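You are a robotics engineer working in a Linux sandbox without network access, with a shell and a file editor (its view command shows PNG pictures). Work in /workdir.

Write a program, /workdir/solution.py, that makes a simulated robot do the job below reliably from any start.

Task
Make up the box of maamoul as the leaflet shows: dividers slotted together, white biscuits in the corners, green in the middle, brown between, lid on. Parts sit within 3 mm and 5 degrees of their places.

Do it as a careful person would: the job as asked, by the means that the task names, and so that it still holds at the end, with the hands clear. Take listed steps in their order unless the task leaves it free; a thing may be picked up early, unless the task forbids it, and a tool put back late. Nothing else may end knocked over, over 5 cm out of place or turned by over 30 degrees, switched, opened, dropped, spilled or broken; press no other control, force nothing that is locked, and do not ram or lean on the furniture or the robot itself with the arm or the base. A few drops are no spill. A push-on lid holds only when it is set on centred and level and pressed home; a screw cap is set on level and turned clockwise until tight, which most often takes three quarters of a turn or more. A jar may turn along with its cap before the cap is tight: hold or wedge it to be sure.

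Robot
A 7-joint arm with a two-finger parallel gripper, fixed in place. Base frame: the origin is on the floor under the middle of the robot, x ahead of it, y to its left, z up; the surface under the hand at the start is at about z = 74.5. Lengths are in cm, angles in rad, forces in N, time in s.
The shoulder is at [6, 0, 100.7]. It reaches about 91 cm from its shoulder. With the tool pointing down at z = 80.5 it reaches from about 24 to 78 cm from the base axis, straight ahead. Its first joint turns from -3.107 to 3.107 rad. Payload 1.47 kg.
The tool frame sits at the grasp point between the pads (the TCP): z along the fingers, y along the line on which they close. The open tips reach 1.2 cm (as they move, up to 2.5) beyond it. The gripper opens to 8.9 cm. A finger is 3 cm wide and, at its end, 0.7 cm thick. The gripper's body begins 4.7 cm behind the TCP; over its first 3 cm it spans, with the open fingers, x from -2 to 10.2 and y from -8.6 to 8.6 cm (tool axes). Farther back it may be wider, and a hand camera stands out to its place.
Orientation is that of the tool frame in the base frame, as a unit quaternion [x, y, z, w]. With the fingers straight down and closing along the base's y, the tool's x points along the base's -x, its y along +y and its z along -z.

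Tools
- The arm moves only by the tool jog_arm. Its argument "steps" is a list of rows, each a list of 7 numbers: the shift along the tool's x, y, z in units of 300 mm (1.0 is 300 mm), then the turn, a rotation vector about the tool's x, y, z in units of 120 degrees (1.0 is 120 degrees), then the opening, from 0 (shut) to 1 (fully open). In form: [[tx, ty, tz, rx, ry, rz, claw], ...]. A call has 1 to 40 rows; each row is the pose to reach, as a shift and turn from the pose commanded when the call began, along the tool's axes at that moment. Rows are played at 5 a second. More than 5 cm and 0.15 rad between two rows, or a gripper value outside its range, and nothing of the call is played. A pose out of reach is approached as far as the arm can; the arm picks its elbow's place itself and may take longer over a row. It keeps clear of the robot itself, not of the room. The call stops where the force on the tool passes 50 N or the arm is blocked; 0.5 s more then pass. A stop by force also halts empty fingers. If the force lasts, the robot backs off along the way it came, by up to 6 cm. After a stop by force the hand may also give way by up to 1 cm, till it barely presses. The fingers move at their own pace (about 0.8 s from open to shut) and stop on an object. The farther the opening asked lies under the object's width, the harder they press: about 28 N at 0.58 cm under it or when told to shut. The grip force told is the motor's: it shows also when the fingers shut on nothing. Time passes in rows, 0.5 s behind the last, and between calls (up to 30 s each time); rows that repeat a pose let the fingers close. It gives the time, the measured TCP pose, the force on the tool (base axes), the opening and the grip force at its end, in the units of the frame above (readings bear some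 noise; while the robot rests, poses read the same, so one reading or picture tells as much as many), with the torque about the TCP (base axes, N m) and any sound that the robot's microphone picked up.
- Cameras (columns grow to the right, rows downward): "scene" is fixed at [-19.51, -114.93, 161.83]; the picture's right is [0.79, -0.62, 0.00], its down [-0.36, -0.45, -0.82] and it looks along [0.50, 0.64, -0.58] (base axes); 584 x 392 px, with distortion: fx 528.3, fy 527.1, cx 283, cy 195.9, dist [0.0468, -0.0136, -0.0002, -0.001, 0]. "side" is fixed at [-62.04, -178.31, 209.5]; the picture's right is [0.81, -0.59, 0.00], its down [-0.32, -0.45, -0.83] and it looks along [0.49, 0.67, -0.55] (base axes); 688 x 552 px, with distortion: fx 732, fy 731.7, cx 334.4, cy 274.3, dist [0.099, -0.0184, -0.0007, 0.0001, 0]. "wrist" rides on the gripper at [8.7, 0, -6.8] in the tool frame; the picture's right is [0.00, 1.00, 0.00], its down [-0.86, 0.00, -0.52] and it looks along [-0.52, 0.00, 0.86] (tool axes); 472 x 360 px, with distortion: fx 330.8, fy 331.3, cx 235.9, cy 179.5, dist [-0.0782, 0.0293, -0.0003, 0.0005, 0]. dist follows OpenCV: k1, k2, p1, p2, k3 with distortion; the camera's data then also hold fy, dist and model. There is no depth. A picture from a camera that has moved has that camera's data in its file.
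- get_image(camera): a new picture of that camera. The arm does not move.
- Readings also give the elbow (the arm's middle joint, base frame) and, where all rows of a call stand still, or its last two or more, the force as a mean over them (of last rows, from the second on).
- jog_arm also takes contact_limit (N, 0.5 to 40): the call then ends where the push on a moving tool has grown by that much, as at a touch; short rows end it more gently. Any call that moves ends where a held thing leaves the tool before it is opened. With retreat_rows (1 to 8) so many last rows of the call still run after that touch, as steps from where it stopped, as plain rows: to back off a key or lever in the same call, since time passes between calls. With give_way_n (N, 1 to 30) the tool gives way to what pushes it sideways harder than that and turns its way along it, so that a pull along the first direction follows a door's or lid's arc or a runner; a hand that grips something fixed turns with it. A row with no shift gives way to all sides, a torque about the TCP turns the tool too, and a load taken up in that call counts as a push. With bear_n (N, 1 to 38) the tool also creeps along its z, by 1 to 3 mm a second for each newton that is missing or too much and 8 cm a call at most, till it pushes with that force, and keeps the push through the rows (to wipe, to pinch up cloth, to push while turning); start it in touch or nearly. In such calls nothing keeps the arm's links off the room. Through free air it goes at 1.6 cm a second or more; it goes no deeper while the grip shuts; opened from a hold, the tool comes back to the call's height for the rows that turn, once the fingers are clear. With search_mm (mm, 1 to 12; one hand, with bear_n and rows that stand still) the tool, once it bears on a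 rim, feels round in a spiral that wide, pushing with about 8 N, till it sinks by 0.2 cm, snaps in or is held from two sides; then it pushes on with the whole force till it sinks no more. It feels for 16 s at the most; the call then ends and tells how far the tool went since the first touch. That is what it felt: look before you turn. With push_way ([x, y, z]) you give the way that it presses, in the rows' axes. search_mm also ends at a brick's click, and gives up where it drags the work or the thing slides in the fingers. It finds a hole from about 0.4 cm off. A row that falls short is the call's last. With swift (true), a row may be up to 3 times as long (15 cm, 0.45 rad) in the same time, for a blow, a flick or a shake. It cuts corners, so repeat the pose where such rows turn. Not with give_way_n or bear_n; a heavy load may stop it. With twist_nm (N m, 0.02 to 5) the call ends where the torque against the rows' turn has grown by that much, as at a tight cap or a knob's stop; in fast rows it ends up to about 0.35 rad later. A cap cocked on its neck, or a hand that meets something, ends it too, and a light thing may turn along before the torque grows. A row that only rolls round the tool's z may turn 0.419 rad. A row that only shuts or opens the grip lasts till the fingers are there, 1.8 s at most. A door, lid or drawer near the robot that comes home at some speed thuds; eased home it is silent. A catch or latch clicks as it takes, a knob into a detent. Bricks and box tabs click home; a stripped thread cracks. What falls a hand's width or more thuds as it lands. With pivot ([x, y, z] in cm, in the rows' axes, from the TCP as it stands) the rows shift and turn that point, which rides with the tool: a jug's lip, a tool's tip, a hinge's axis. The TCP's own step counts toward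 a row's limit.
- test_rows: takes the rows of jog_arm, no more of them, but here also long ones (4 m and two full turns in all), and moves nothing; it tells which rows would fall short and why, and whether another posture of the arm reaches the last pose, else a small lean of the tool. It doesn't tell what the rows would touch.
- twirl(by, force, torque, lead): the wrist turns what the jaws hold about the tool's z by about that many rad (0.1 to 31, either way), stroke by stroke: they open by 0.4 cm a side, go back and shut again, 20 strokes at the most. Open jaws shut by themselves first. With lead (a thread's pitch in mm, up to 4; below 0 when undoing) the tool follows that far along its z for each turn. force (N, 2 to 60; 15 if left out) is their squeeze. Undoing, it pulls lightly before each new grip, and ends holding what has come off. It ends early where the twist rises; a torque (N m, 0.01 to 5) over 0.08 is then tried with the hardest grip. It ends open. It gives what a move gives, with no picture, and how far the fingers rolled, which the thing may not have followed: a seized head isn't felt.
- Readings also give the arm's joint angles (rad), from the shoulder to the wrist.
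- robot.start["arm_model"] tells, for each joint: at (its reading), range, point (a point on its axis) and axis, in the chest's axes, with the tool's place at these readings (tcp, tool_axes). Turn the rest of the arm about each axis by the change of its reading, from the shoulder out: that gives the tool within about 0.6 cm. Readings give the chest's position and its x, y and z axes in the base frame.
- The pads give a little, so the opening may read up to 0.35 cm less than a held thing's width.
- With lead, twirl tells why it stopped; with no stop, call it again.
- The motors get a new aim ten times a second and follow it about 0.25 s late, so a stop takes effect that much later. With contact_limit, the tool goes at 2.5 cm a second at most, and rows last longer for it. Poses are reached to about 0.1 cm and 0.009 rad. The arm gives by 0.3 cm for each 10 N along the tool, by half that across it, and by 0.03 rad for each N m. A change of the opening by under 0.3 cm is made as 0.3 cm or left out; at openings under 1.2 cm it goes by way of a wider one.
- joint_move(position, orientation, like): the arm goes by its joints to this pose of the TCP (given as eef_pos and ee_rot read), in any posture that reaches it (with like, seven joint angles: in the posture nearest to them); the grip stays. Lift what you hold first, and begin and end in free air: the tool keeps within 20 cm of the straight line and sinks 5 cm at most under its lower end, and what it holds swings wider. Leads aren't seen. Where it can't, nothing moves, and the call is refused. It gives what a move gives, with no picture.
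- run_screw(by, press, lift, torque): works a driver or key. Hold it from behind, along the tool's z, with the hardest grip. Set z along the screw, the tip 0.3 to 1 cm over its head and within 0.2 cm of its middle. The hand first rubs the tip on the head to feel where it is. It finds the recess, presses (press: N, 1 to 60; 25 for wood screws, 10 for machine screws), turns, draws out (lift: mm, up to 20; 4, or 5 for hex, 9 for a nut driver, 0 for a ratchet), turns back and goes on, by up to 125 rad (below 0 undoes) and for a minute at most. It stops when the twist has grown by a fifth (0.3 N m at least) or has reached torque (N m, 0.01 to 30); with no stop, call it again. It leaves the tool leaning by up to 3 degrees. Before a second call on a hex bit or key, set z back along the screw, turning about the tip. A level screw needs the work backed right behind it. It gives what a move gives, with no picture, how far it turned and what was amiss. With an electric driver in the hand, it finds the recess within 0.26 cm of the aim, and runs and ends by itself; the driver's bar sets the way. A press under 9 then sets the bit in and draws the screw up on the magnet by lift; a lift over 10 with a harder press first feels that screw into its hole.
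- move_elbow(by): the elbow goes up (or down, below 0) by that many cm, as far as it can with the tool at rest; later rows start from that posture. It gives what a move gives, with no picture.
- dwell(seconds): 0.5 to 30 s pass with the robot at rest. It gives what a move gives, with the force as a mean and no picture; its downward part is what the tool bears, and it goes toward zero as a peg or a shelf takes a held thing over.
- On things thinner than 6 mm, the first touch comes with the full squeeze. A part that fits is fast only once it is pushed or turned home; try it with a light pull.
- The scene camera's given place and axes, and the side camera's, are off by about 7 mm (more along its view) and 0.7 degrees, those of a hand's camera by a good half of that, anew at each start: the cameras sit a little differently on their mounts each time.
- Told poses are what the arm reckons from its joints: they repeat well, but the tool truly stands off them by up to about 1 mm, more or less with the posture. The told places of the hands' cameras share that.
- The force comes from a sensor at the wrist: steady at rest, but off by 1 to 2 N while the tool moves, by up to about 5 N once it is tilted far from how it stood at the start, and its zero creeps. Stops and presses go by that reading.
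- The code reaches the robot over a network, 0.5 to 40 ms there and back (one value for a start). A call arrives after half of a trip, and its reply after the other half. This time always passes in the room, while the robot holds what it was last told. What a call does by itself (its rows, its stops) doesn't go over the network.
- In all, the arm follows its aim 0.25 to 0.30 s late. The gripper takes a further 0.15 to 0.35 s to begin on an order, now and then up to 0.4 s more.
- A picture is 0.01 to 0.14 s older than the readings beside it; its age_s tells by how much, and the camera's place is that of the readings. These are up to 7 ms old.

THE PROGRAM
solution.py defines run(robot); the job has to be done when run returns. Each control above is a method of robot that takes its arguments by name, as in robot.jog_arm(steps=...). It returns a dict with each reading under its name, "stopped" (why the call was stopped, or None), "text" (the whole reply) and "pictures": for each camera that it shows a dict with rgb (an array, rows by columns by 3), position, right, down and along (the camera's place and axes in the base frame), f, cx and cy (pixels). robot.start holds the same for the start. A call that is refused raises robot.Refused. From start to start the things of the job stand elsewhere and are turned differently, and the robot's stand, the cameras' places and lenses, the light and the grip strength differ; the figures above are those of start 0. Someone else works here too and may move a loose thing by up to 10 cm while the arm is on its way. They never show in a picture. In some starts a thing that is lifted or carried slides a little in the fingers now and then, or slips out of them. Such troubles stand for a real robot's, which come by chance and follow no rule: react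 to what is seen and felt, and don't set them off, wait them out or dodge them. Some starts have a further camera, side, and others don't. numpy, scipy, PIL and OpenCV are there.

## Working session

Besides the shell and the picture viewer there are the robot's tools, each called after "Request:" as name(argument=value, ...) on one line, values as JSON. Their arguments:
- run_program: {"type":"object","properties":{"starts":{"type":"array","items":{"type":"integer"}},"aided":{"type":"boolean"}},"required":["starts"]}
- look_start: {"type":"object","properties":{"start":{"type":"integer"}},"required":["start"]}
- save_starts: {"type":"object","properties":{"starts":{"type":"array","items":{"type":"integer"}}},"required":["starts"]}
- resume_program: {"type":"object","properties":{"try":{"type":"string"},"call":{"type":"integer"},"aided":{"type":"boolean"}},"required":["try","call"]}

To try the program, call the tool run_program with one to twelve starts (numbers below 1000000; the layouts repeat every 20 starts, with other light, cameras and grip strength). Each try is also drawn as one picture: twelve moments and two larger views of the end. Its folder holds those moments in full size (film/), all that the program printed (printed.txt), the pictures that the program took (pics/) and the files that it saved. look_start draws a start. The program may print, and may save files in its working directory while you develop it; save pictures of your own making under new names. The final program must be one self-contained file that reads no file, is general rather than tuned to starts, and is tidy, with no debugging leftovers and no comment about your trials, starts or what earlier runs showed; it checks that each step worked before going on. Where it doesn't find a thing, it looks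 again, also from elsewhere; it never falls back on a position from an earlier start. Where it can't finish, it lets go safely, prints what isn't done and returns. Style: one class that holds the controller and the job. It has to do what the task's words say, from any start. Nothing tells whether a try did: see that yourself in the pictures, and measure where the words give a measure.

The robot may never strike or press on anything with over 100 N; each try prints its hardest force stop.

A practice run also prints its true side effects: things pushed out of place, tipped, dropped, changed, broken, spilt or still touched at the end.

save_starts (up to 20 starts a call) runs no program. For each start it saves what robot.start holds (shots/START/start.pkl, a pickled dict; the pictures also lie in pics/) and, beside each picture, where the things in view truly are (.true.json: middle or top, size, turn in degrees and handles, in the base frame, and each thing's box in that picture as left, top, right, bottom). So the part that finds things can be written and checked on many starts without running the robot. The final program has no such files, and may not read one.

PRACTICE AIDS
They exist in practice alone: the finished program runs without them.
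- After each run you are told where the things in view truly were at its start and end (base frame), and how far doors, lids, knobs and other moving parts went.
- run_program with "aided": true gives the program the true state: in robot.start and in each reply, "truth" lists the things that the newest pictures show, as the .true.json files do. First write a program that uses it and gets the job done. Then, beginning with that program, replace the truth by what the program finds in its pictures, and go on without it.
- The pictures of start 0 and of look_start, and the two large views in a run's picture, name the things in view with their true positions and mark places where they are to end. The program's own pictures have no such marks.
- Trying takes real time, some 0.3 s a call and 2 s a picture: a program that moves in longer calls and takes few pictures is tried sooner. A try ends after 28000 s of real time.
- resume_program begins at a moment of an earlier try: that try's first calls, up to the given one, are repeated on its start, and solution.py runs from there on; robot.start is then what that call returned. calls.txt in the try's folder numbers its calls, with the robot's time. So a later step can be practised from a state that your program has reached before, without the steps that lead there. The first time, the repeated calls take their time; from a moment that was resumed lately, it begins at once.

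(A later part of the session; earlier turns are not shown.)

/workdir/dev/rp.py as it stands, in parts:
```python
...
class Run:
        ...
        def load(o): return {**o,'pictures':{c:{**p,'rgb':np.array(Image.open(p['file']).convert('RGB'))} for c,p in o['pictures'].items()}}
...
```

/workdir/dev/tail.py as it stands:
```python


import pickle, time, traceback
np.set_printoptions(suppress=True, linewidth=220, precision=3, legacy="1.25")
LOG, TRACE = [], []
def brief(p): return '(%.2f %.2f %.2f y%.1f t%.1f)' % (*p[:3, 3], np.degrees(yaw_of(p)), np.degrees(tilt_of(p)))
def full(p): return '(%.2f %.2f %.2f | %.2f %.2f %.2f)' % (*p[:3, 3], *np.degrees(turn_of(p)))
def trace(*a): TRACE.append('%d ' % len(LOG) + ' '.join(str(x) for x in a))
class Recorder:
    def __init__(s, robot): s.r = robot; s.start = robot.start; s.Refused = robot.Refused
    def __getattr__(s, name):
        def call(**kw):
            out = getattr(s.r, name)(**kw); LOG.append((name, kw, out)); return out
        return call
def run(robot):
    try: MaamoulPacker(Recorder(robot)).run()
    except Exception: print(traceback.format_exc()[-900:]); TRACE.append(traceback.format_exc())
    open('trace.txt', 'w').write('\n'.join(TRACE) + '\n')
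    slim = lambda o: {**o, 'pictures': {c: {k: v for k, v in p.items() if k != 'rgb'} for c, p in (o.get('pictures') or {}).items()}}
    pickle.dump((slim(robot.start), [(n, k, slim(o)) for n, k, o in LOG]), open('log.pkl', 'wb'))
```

Request:
run_program(starts=[0,1], aided=true)

```text
start 0: the program ran to its end; ended at 167 s after 88 calls; force stops 0; side effects: sweets short1 is still touched; picture: runs/011_start0/film.png
truly, at the start (base frame, cm): inlaid box middle [47.3, -21.8, 76.8], turned -90.0 degrees; long divider middle [48.4, 0.3, 76.3], turned 1.0 degrees; short divider middle [47.1, -41.5, 76.3], turned -8.0 degrees; long divider middle [48.5, -4.5, 76.3], turned 1.0 degrees; short divider middle [46.5, -46.0, 76.3], turned -8.0 degrees; walnut maamoul middle [40.6, 18.4, 76.3], turned -89.0 degrees; walnut maamoul middle [40.7, 12.4, 76.3], turned -52.0 degrees; walnut maamoul middle [48.1, 18.5, 76.3], turned -15.0 degrees; walnut maamoul middle [55.6, 18.6, 76.3], turned 22.0 degrees; date maamoul middle [40.8, 6.4, 76.0], turned -89.0 degrees; date maamoul middle [48.2, 12.5, 76.0], turned -52.0 degrees; date maamoul middle [47.0, 5.3, 76.0], turned -123.0 degrees; date maamoul middle [55.7, 12.6, 76.0], turned 22.0 degrees; pistachio maamoul middle [56.7, 4.8, 76.1], turned -99.0 degrees; inlaid box lid middle [44.8, -58.5, 76.6], turned -8.0 degrees; maamoul tray middle [48.3, 7.3, 75.1], turned -89.0 degrees
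truly, at the end (base frame, cm): inlaid box middle [47.3, -21.8, 76.8], turned -90.0 degrees; long divider middle [44.4, -21.9, 76.4], turned -90.0 degrees; short divider middle [47.3, -25.1, 76.4], turned 0.0 degrees; long divider middle [50.3, -21.9, 76.4], turned -90.0 degrees; short divider middle [47.4, -18.6, 81.8], turned 0.0 degrees; walnut maamoul middle [40.6, 18.3, 76.3], turned -89.0 degrees; walnut maamoul middle [40.7, 12.3, 76.3], turned -52.0 degrees; walnut maamoul middle [48.1, 18.5, 76.3], turned -15.0 degrees; walnut maamoul middle [55.6, 18.6, 76.3], turned 22.0 degrees; date maamoul middle [40.8, 6.3, 76.0], turned -89.0 degrees; date maamoul middle [48.2, 12.5, 76.0], turned -52.0 degrees; date maamoul middle [47.1, 5.2, 76.0], turned -123.0 degrees; date maamoul middle [55.7, 12.6, 76.0], turned 22.0 degrees; pistachio maamoul middle [56.7, 4.8, 76.1], turned -99.0 degrees; inlaid box lid middle [44.8, -58.5, 76.6], turned -8.0 degrees; maamoul box leaflet middle [76.2, -16.6, 87.8], turned -94.0 degrees
Stopped: a short divider does not go into its grooves. Not in place: short divider, white biscuit, white biscuit, white biscuit, white biscuit, brown biscuit, brown biscuit, brown biscuit, brown biscuit, green biscuit, lid.

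start 1: the program ran to its end; ended at 316 s after 173 calls; force stops 5, the hardest at 107 N; side effects: none; picture: runs/011_start1/film.png
truly, at the start (base frame, cm): inlaid box middle [53.1, -8.1, 76.8], turned -90.0 degrees; long divider middle [48.0, 14.8, 76.3], turned -2.0 degrees; short divider middle [42.9, -26.4, 76.3], turned 9.0 degrees; long divider middle [47.8, 10.0, 76.3], turned -2.0 degrees; short divider middle [43.6, -30.9, 76.3], turned 9.0 degrees; walnut maamoul middle [41.2, 33.3, 76.3], turned -92.0 degrees; walnut maamoul middle [41.0, 27.3, 76.3], turned -55.0 degrees; walnut maamoul middle [48.7, 33.0, 76.3], turned -18.0 degrees; walnut maamoul middle [56.2, 32.7, 76.3], turned 19.0 degrees; date maamoul middle [40.7, 21.3, 76.0], turned -92.0 degrees; date maamoul middle [48.5, 27.0, 76.0], turned -55.0 degrees; date maamoul middle [48.2, 21.0, 76.0], turned -18.0 degrees; date maamoul middle [56.0, 26.7, 76.0], turned 19.0 degrees; pistachio maamoul middle [55.7, 20.7, 76.1], turned -92.0 degrees; inlaid box lid middle [45.7, -43.3, 76.6], turned 9.0 degrees; maamoul tray middle [48.3, 21.8, 75.1], turned -92.0 degrees
truly, at the end (base frame, cm): inlaid box middle [53.2, -8.3, 76.8], turned -90.0 degrees; long divider middle [56.1, -8.4, 76.4], turned -90.0 degrees; short divider middle [53.2, -11.6, 76.4], turned 0.0 degrees; long divider middle [50.3, -8.3, 76.4], turned -90.0 degrees; short divider middle [53.2, -5.1, 76.4], turned 0.0 degrees; walnut maamoul middle [46.4, -16.1, 77.9], turned -163.0 degrees; walnut maamoul middle [47.6, -13.9, 76.4], turned -94.0 degrees; walnut maamoul middle [47.9, -9.6, 76.6], turned -1.0 degrees; walnut maamoul middle [58.6, -14.5, 76.4], turned -24.0 degrees; date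 maamoul middle [40.7, 21.2, 76.0], turned -92.0 degrees; date maamoul middle [39.1, 27.2, 76.0], turned -58.0 degrees; date maamoul middle [48.2, 20.9, 76.0], turned -18.0 degrees; date maamoul middle [56.0, 26.6, 76.0], turned 19.0 degrees; pistachio maamoul middle [55.7, 20.6, 76.1], turned -92.0 degrees; inlaid box lid middle [45.7, -43.3, 76.6], turned 9.0 degrees; balcony door left sash middle [63.9, 54.1, 110.7], slid to 0.02 (shut 0.0, open 60.0)
truly, parts that move: balcony door left sash slides from 0 (shut) to 600 (open) mm: 0 at the start, 0 to 0.2 on the way, 0.2 at the end
Stopped: a white biscuit could not be set into its cell. Not in place: white biscuit, white biscuit, white biscuit, brown biscuit, brown biscuit, brown biscuit, brown biscuit, green biscuit, lid.
```

```bash
cd /workdir; grep -v -e ' box ' -e found -e near -e entered $(ls -d runs/* | tail -2 | head -1)/trace.txt | cut -c1-130
```

```text
16 calibrated (47.16 -21.85 79.19 y-90.1 t0.0) [0.085 0.245 0.241] [-0.107 -0.042  0.065] [0.78, 0.76, 0.79, 0.81, 0.81, 0.81]
18 elbow [-0.838, -0.641, 0.806, 2.519, 0.714, 0.787, -0.529]
23 above (48.42 -4.55 77.73 y1.2 t0.0) 0.94
28 held long divider (-2.40 0.00 -0.19 | -0.05 12.63 0.27) 0.94 0.41 26.1
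29 miss (-0.00 -0.01 -0.00 | -0.20 0.13 0.03)
31 stop stopped in row 15: the force on the tool (50.09 -24.17 78.57 y-90.3 t12.6) [0.5, 0.6, 1.5]
31 short by (0.03 0.06 0.03 | -0.12 0.05 0.02) [0.5, 0.6, 1.5] [-0.09, 0.12, -0.06]
35 stop stopped in row 17: the force on the tool (50.10 -21.87 80.12 y-55.5 t0.3) [0.5, 0.3, 0.1]
35 pressed (0.05 0.03 -0.12 | 0.26 0.01 0.15)
37 SEATED long divider (0.02 0.00 -0.06 | -0.00 0.01 0.00) 0.92 1.0
43 above (48.34 0.22 77.71 y1.3 t0.0) 0.96
48 held long divider (-2.53 0.00 -0.26 | -0.06 12.52 0.26) 0.96 0.41 26.1
49 miss (0.03 0.06 0.01 | 0.08 0.02 -0.19)
51 stop stopped in row 15: the force on the tool (44.28 -24.30 78.60 y-90.5 t12.7) [0.4, 0.6, 1.0]
51 short by (0.06 0.04 -0.02 | 0.09 -0.15 -0.19) [0.4, 0.6, 1.0] [-0.07, 0.14, -0.01]
55 stop stopped in row 17: the force on the tool (44.22 -21.89 80.11 y-55.8 t0.2) [0.2, 0.4, 1.1]
55 pressed (0.03 -0.06 -0.12 | -0.05 -0.15 -0.12)
57 SEATED long divider (0.02 0.00 -0.04 | 0.00 -0.12 0.00) 0.95 1.0
63 above (46.99 -41.52 77.67 y-7.7 t0.0) 0.88
68 held short divider (-1.60 0.01 -0.47 | -0.24 12.64 0.19) 0.96 0.41 26.1
69 miss (-0.00 -0.06 -0.01 | 0.09 0.01 -0.12)
71 short by (0.31 -0.04 1.53 | -0.02 0.01 -0.11) [0.2, 0.0, 0.4] [-0.01, 0.05, -0.01]
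75 stop stopped in row 17: the force on the tool (47.13 -25.14 80.09 y-34.3 t0.1) [0.6, 0.4, 0.4]
75 pressed (0.02 -0.05 -0.14 | -0.03 0.11 0.09)
77 SEATED short divider (0.01 -0.00 -0.03 | 0.00 -0.06 0.00) 0.95 1.0
83 above (46.22 -46.06 77.56 y-7.7 t0.0) 0.87
88 held short divider (-1.48 0.01 -0.51 | -0.02 12.42 0.16) 0.95 0.41 25.8
```

```bash
cd /workdir; awk '$1>=96' runs/011_start1/trace.txt | cut -c1-150; python3 - <<'E'
import pickle
s,log=pickle.load(open('runs/011_start1/log.pkl','rb'))
for i,(n,k,o) in enumerate(log):
    if o['stopped'] and 'as was asked' not in o['stopped']: print(i+1,o['stopped'],o['eef_pos'],o['joint angles'],o['elbow'],o['force'])
E
python3 dev/rp.py 11.1 96 150 0.7
```

```text
98 miss (0.01 -0.01 -0.03 | -0.04 -0.17 -0.25)
99 entered [0.2, 0.0, -0.6] [-0.01, 0.01, 0.01]
100 short by (0.33 0.03 1.49 | -0.04 -0.17 -0.25) [0.2, -0.1, -0.6] [0.01, 0.01, 0.01]
104 stop stopped in row 17: the force on the tool (53.24 -4.94 80.12 y-34.0 t0.3) [-0.2, 0.1, 0.6]
104 pressed (-0.03 -0.01 -0.02 | -0.29 0.15 0.19)
106 box (53.28 -8.14 79.11 y-89.9 t0.0) 0.64
106 SEATED short divider (-0.00 -0.00 0.06 | 0.00 -0.01 0.00) 0.93 1.0
108 found white biscuit [('(56.19 32.70 75.10 y-0.0 t0.0)', 0.65), ('(48.66 33.10 74.92 y-0.0 t0.0)', 0.61), ('(78.98 4.71 75.02 y-0.0 t0.0)', 0.39)]
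108 grasp (56.17 32.73 75.01 y-0.0 t0.0) (56.17 32.73 78.08 y33.1 t0.0) 0.6 0.0
110 above (56.24 32.75 75.04 y-0.0 t0.0) 0.56
112 between (56.33 32.71 75.06 y-0.0 t0.0) 0.63
113 squeeze 3.88 3.84 0.1
114 squeeze 3.81 3.84 0.1
115 squeeze 3.74 3.84 1.5
116 squeeze 3.7 3.84 3.6
118 held white biscuit (0.17 0.05 -3.05 | -0.07 -0.22 -0.00) 0.69 3.84 2.7
118 box (53.25 -8.17 79.12 y-89.9 t0.0) 0.61
119 release (-0.04 -0.01 0.03 | 0.28 0.35 -0.12)
123 box (53.31 -8.29 79.13 y-90.1 t0.0) 0.69
123 SEATED white biscuit (-0.30 -0.45 0.00 | 0.00 0.00 0.00) 0.46 1.0
125 found white biscuit [('(41.08 27.32 75.18 y-0.0 t0.0)', 0.75), ('(48.74 33.04 75.13 y-0.0 t0.0)', 0.74), ('(41.24 33.29 75.08 y-0.0 t0.0)', 0.67),
125 grasp (40.98 27.28 75.01 y-0.0 t0.0) (40.98 27.28 78.08 y38.0 t0.0) 0.6 0.0
127 above (41.04 27.31 75.05 y-0.0 t0.0) 0.62
129 between (41.06 27.29 75.06 y-0.0 t0.0) 0.58
130 squeeze 3.88 3.96 2.9
132 held white biscuit (0.16 0.01 -3.08 | 0.07 -0.15 0.00) 0.61 3.96 2.3
132 box (53.29 -8.25 79.11 y-90.1 t0.0) 0.55
132 LOST
135 found white biscuit [('(41.26 33.30 75.06 y-0.0 t0.0)', 0.63), ('(48.76 33.05 75.10 y-0.0 t0.0)', 0.61)]
135 grasp (41.26 33.31 75.01 y-0.0 t0.0) (41.26 33.31 78.08 y43.4 t0.0) 0.6 0.0
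137 above (41.29 33.30 75.05 y-0.0 t0.0) 0.53
139 between (41.32 33.33 75.08 y-0.0 t0.0) 0.66
140 squeeze 3.88 3.89 0.1
141 squeeze 3.81 3.79 0.0
142 squeeze 3.74 3.79 1.8
143 squeeze 3.7 3.79 2.9
145 held white biscuit (0.10 -0.03 -3.15 | 0.02 -0.26 0.00) 0.64 3.79 2.7
145 box (53.27 -8.28 79.12 y-90.1 t0.0) 0.56
145 LOST
148 found white biscuit [('(48.75 33.06 75.11 y-0.0 t0.0)', 0.61), ('(47.15 51.25 75.02 y-0.0 t0.0)', 0.56), ('(24.45 22.52 74.99 y-0.0 t0.0)', 0.38)]
148 grasp (48.77 33.05 75.01 y-0.0 t0.0) (48.77 33.05 78.08 y37.7 t0.0) 0.6 0.0
150 above (48.77 33.05 75.05 y-0.0 t0.0) 0.63
152 between (48.84 33.03 75.08 y-0.0 t0.0) 0.58
153 squeeze 3.88 3.92 0.0
154 squeeze 3.81 3.89 1.0
155 squeeze 3.77 3.89 2.4
157 held white biscuit (0.04 0.10 -3.00 | 0.11 -0.04 0.00) 0.62 3.89 2.0
157 box (53.28 -8.24 79.12 y-90.0 t0.0) 0.53
157 LOST
160 found white biscuit [('(56.82 50.82 75.00 y-0.0 t0.0)', 0.57), ('(46.66 61.29 75.03 y-0.0 t0.0)', 0.44)]
160 grasp (56.82 50.81 75.01 y-0.0 t0.0) (56.74 50.73 78.08 y45.0 t2.9) 0.55 0.0
161 stop stopped in row 9: the force on the tool  (54.90 46.44 88.20 y42.8 t6.9) [0.1, -2.2, -1.4]
162 above (56.85 50.88 75.00 y-0.0 t0.0) 0.11
164 found white biscuit [('(61.92 68.43 75.02 y-0.0 t0.0)', 0.41), ('(40.35 67.08 74.99 y-0.0 t0.0)', 0.38)]
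164 grasp (40.34 67.09 75.01 y-0.0 t0.0) (40.13 66.68 78.03 y62.9 t11.5) 0.4 0.0
165 stop stopped in row 6: the force on the tool  (57.14 50.00 98.17 y40.9 t27.7) [-0.3, -6.3, 0.7]
166 above (40.46 66.78 75.01 y-0.0 t0.0) 0.22
167 stop stopped in row 5: the force on the tool  (57.92 49.37 98.00 y44.3 t25.7) [-0.8, -6.0, -0.2]
168 searching white biscuit 0
169 stop stopped in row 6: the force on the tool  (55.78 48.81 99.29 y39.3 t18.3) [0.0, -1.3, -1.1]
170 found white biscuit [('(52.87 61.42 75.09 y-0.0 t0.0)', 0.36), ('(44.50 63.06 74.87 y-0.0 t0.0)', 0.36)]
170 grasp (44.58 62.99 75.01 y-0.0 t0.0) (44.40 62.70 78.05 y58.5 t8.6) 0.45 0.0
171 stop stopped in row 6: the force on the tool  (55.67 49.70 98.25 y38.3 t23.5) [-0.5, 2.4, 3.5]
172 above (44.65 63.36 75.01 y-0.0 t0.0) 0.37
173 stop stopped in row 1: the force on the tool  (55.87 49.62 98.19 y38.2 t23.8) [0.4, 0.1, 0.2]
161 stopped in row 9: the force on the tool passed its limit at 107 N (the readings are from after the stop); the commanded pose is now the measured one [54.84, 46.41, 88.21] [0.518, 0.721, 0.351, 1.33, -0.272, 1.016, 0.157] [25.1, 13.02, 119.5] [0.1, -2.2, -1.4]
165 stopped in row 6: the force on the tool passed its limit at 56 N (the readings are from after the stop); the commanded pose is now the measured one [57.08, 49.97, 98.18] [0.442, 0.548, 0.405, 1.478, -0.194, 0.679, 0.176] [22.6, 10.21, 123.2] [-0.3, -6.3, 0.7]
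167 stopped in row 5: the force on the tool passed its limit at 73 N (the readings are from after the stop); the commanded pose is now the measured one [57.86, 49.34, 98.01] [0.44, 0.572, 0.405, 1.428, -0.215, 0.74, 0.105] [23.19, 10.4, 122.71] [-0.8, -6.0, -0.2]
169 stopped in row 6: the force on the tool passed its limit at 78 N (the readings are from after the stop); the commanded pose is now the measured one [55.72, 48.78, 99.3] [0.461, 0.588, 0.407, 1.304, -0.152, 0.983, 0.169] [23.2, 10.91, 122.39] [0.0, -1.3, -1.1]
171 stopped in row 6: the force on the tool passed its limit at 73 N (the readings are from after the stop); the commanded pose is now the measured one [55.61, 49.67, 98.26] [0.44, 0.552, 0.422, 1.433, -0.143, 0.803, 0.201] [22.7, 10.11, 123.19] [-0.5, 2.4, 3.5]
```

View /workdir/v/s.png

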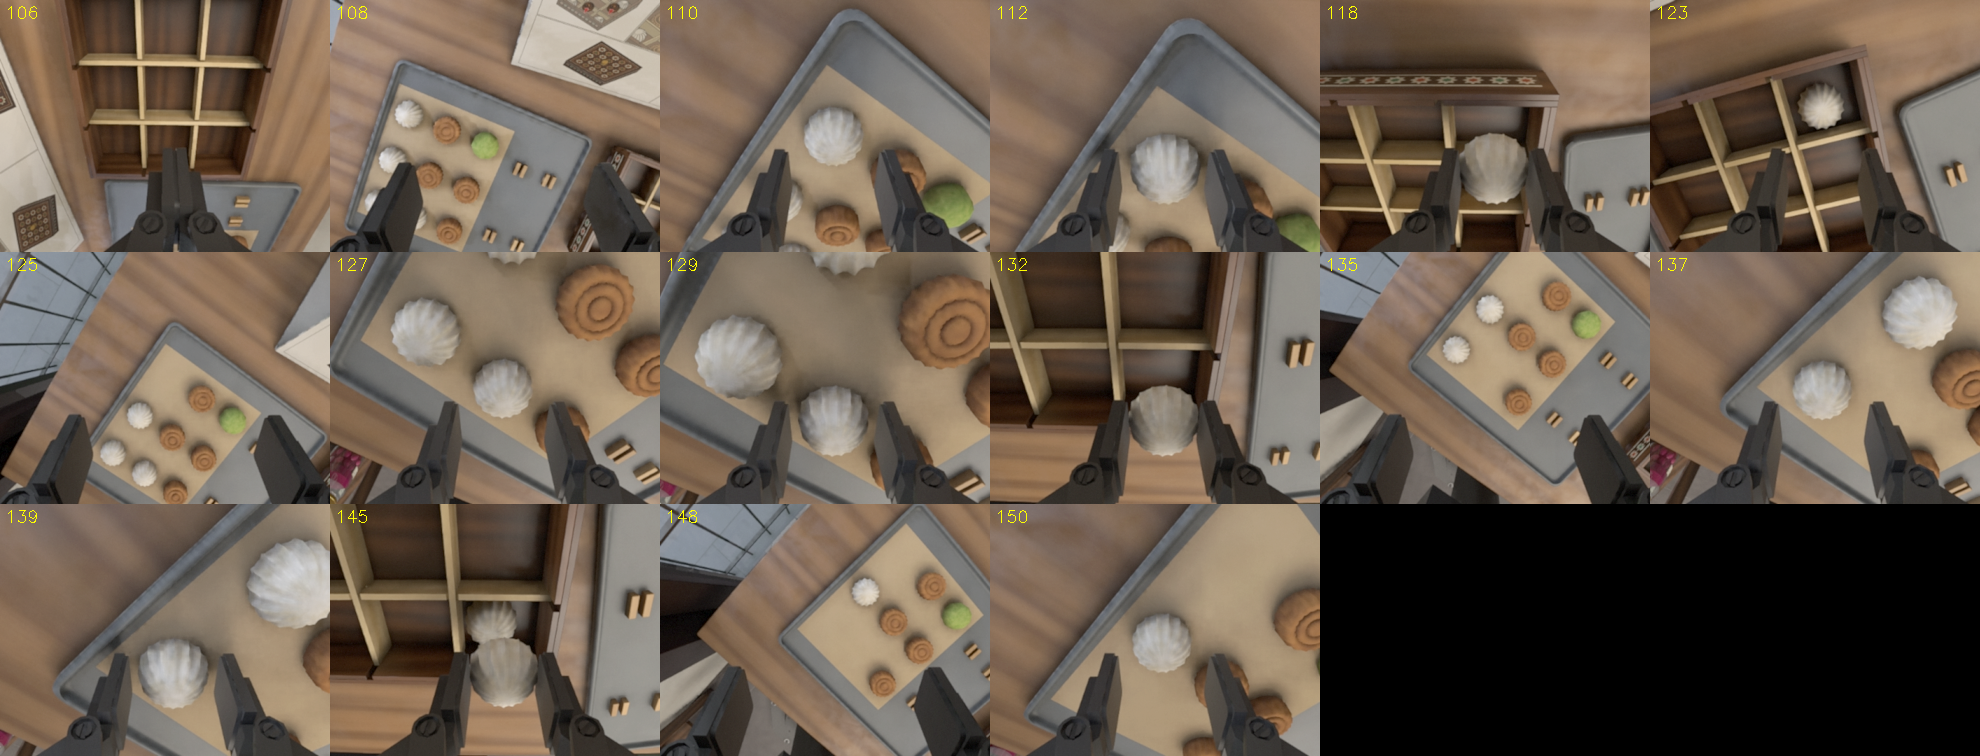

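```bash
cd /workdir
cat > dev/tr.py <<'E'
"""tr.py RUN.START a b : calls with the truth of things that changed"""
import sys,pickle,numpy as np
s,log=pickle.load(open('/workdir/runs/%03d_start%d/log.pkl'%tuple(map(int,sys.argv[1].split('.'))),'rb'))
a,b=int(sys.argv[2]),int(sys.argv[3]); seen=set()
for i,(n,k,o) in enumerate(log):
    now={(x['name'][:7],tuple(x['centre']),x['yaw'],x['tilt']) for x in o.get('truth') or [] if 'leaflet' not in x['name'] and 'door' not in x['name']}
    if a<=i+1<=b: print(i+1,n[:5],o.get('eef_pos',''),o.get('opening',''),o.get('finger_force',''),o.get('force',''),(o['stopped'] or '')[:50],o.get('sound',''),*sorted(now-seen))
    seen|=now
E
python3 dev/tr.py 11.1 108 135; python3 dev/rp.py 11.0 80 90 1
```

```text
108 get_i      
109 jog_a [56.0, 32.65, 81.13] 4.84 0.1 [-0.1, 0.1, 0.1]  
110 get_i      
111 jog_a [56.14, 32.73, 78.15] 4.84 0.1 [0.0, 0.1, -0.1]  
112 get_i      
113 jog_a [56.15, 32.73, 78.19] 3.84 0.1 [0.2, 0.0, 0.1]   ('walnut ', (56.2, 32.7, 76.3), 18.0, 0)
114 jog_a [56.14, 32.74, 78.18] 3.84 0.1 [-0.1, 0.1, -0.1]   ('walnut ', (56.1, 32.7, 76.3), 18.0, 0)
115 jog_a [56.14, 32.74, 78.18] 3.84 1.5 [0.0, 0.3, 0.0]  
116 jog_a [56.14, 32.71, 78.18] 3.84 3.6 [-0.1, 0.2, 0.0]  
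117 jog_a [58.96, -14.6, 83.78] 3.84 2.7 [0.0, 0.1, -0.2]   ('walnut ', (59.0, -14.6, 81.9), -15.0, 0)
118 get_i      
119 jog_a [58.81, -14.66, 80.92] 3.84 2.8 [0.0, 0.1, -0.4]   ('walnut ', (58.8, -14.7, 79.1), -15.0, 0)
120 jog_a [58.82, -14.66, 80.93] 4.12 0.1 [0.1, 0.1, 0.0]   ('inlaid ', (53.2, -8.3, 76.8), -90.0, 0) ('long di', (50.3, -8.3, 76.4), -90.0, 0) ('long di', (56.1, -8.4, 76.4), -90.0, 0) ('short d', (53.2, -11.6, 76.4), 0.0, 0) ('short d', (53.3, -5.1, 76.4), 0.0, 0) ('walnut ', (58.6, -14.5, 76.4), -24.0, 0)
121 jog_a [58.86, -14.66, 86.95] 4.12 0.1 [0.1, 0.3, 0.0]  
122 jog_a [55.69, -13.71, 85.54] 4.12 0.1 [0.4, 0.2, -0.6]  
123 get_i      
124 jog_a [55.81, 32.45, 99.11] 8.88 0.1 [0.1, -0.3, -0.4]  
125 get_i      
126 jog_a [40.84, 27.2, 81.12] 4.84 0.2 [0.1, 0.4, -0.1]  
127 get_i      
128 jog_a [40.97, 27.25, 78.17] 4.84 0.0 [-0.1, 0.3, -0.2]  
129 get_i      
130 jog_a [40.95, 27.27, 78.16] 3.96 2.9 [0.1, 0.2, 0.3]  
131 jog_a [47.41, -14.74, 83.77] 3.96 2.3 [0.3, 0.1, -0.5]   ('walnut ', (47.4, -14.8, 81.9), -93.0, 0)
132 get_i      
133 jog_a [47.46, -14.74, 84.53] 3.96 2.7 [0.2, 0.3, -0.4]   ('walnut ', (47.4, -14.7, 82.7), -93.0, 0)
134 jog_a [40.73, 26.99, 99.18] 8.88 0.0 [0.1, 0.1, -0.5]   ('walnut ', (47.5, -14.0, 76.4), -94.0, 0)
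135 get_i      
```

View /workdir/v/s.png

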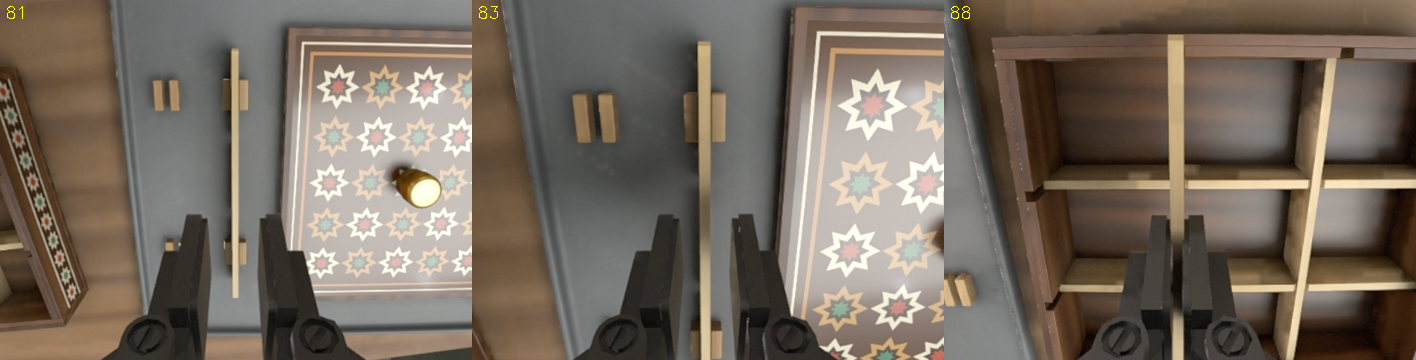

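```bash
cd /workdir && ls && wc src/*.py dev/*.py && cat build.sh
```

```text
build.sh
dev
pics
runs
shots
solution.py
src
start0
v
  534  2851 25580 src/job.py
  396  2479 18337 src/vision.py
   73   446  4073 dev/base.py
   38   165  1671 dev/e1.py
   26   107  1351 dev/e2.py
   41   155  3090 dev/e3.py
   26    90  1855 dev/e4.py
   28   103  1864 dev/e5.py
   10    37   473 dev/ed.py
   92   242  5657 dev/geo.py
   48   177  3092 dev/rp.py
   13    38   628 dev/sheet.py
   20   132  1128 dev/tail.py
    8    47   637 dev/tr.py
   22    61  1326 dev/vt.py
   35   104  2082 dev/x1.py
 1410  7234 72844 total
#!/bin/bash
# build.sh [final]
cd /workdir
if [ "$1" = final ]; then cat src/vision.py src/job.py | grep -v '#D$' > solution.py
else cat src/vision.py src/job.py dev/tail.py $1 > solution.py; fi
python3 -c "import solution" && wc -l solution.py; rm -rf __pycache__
```

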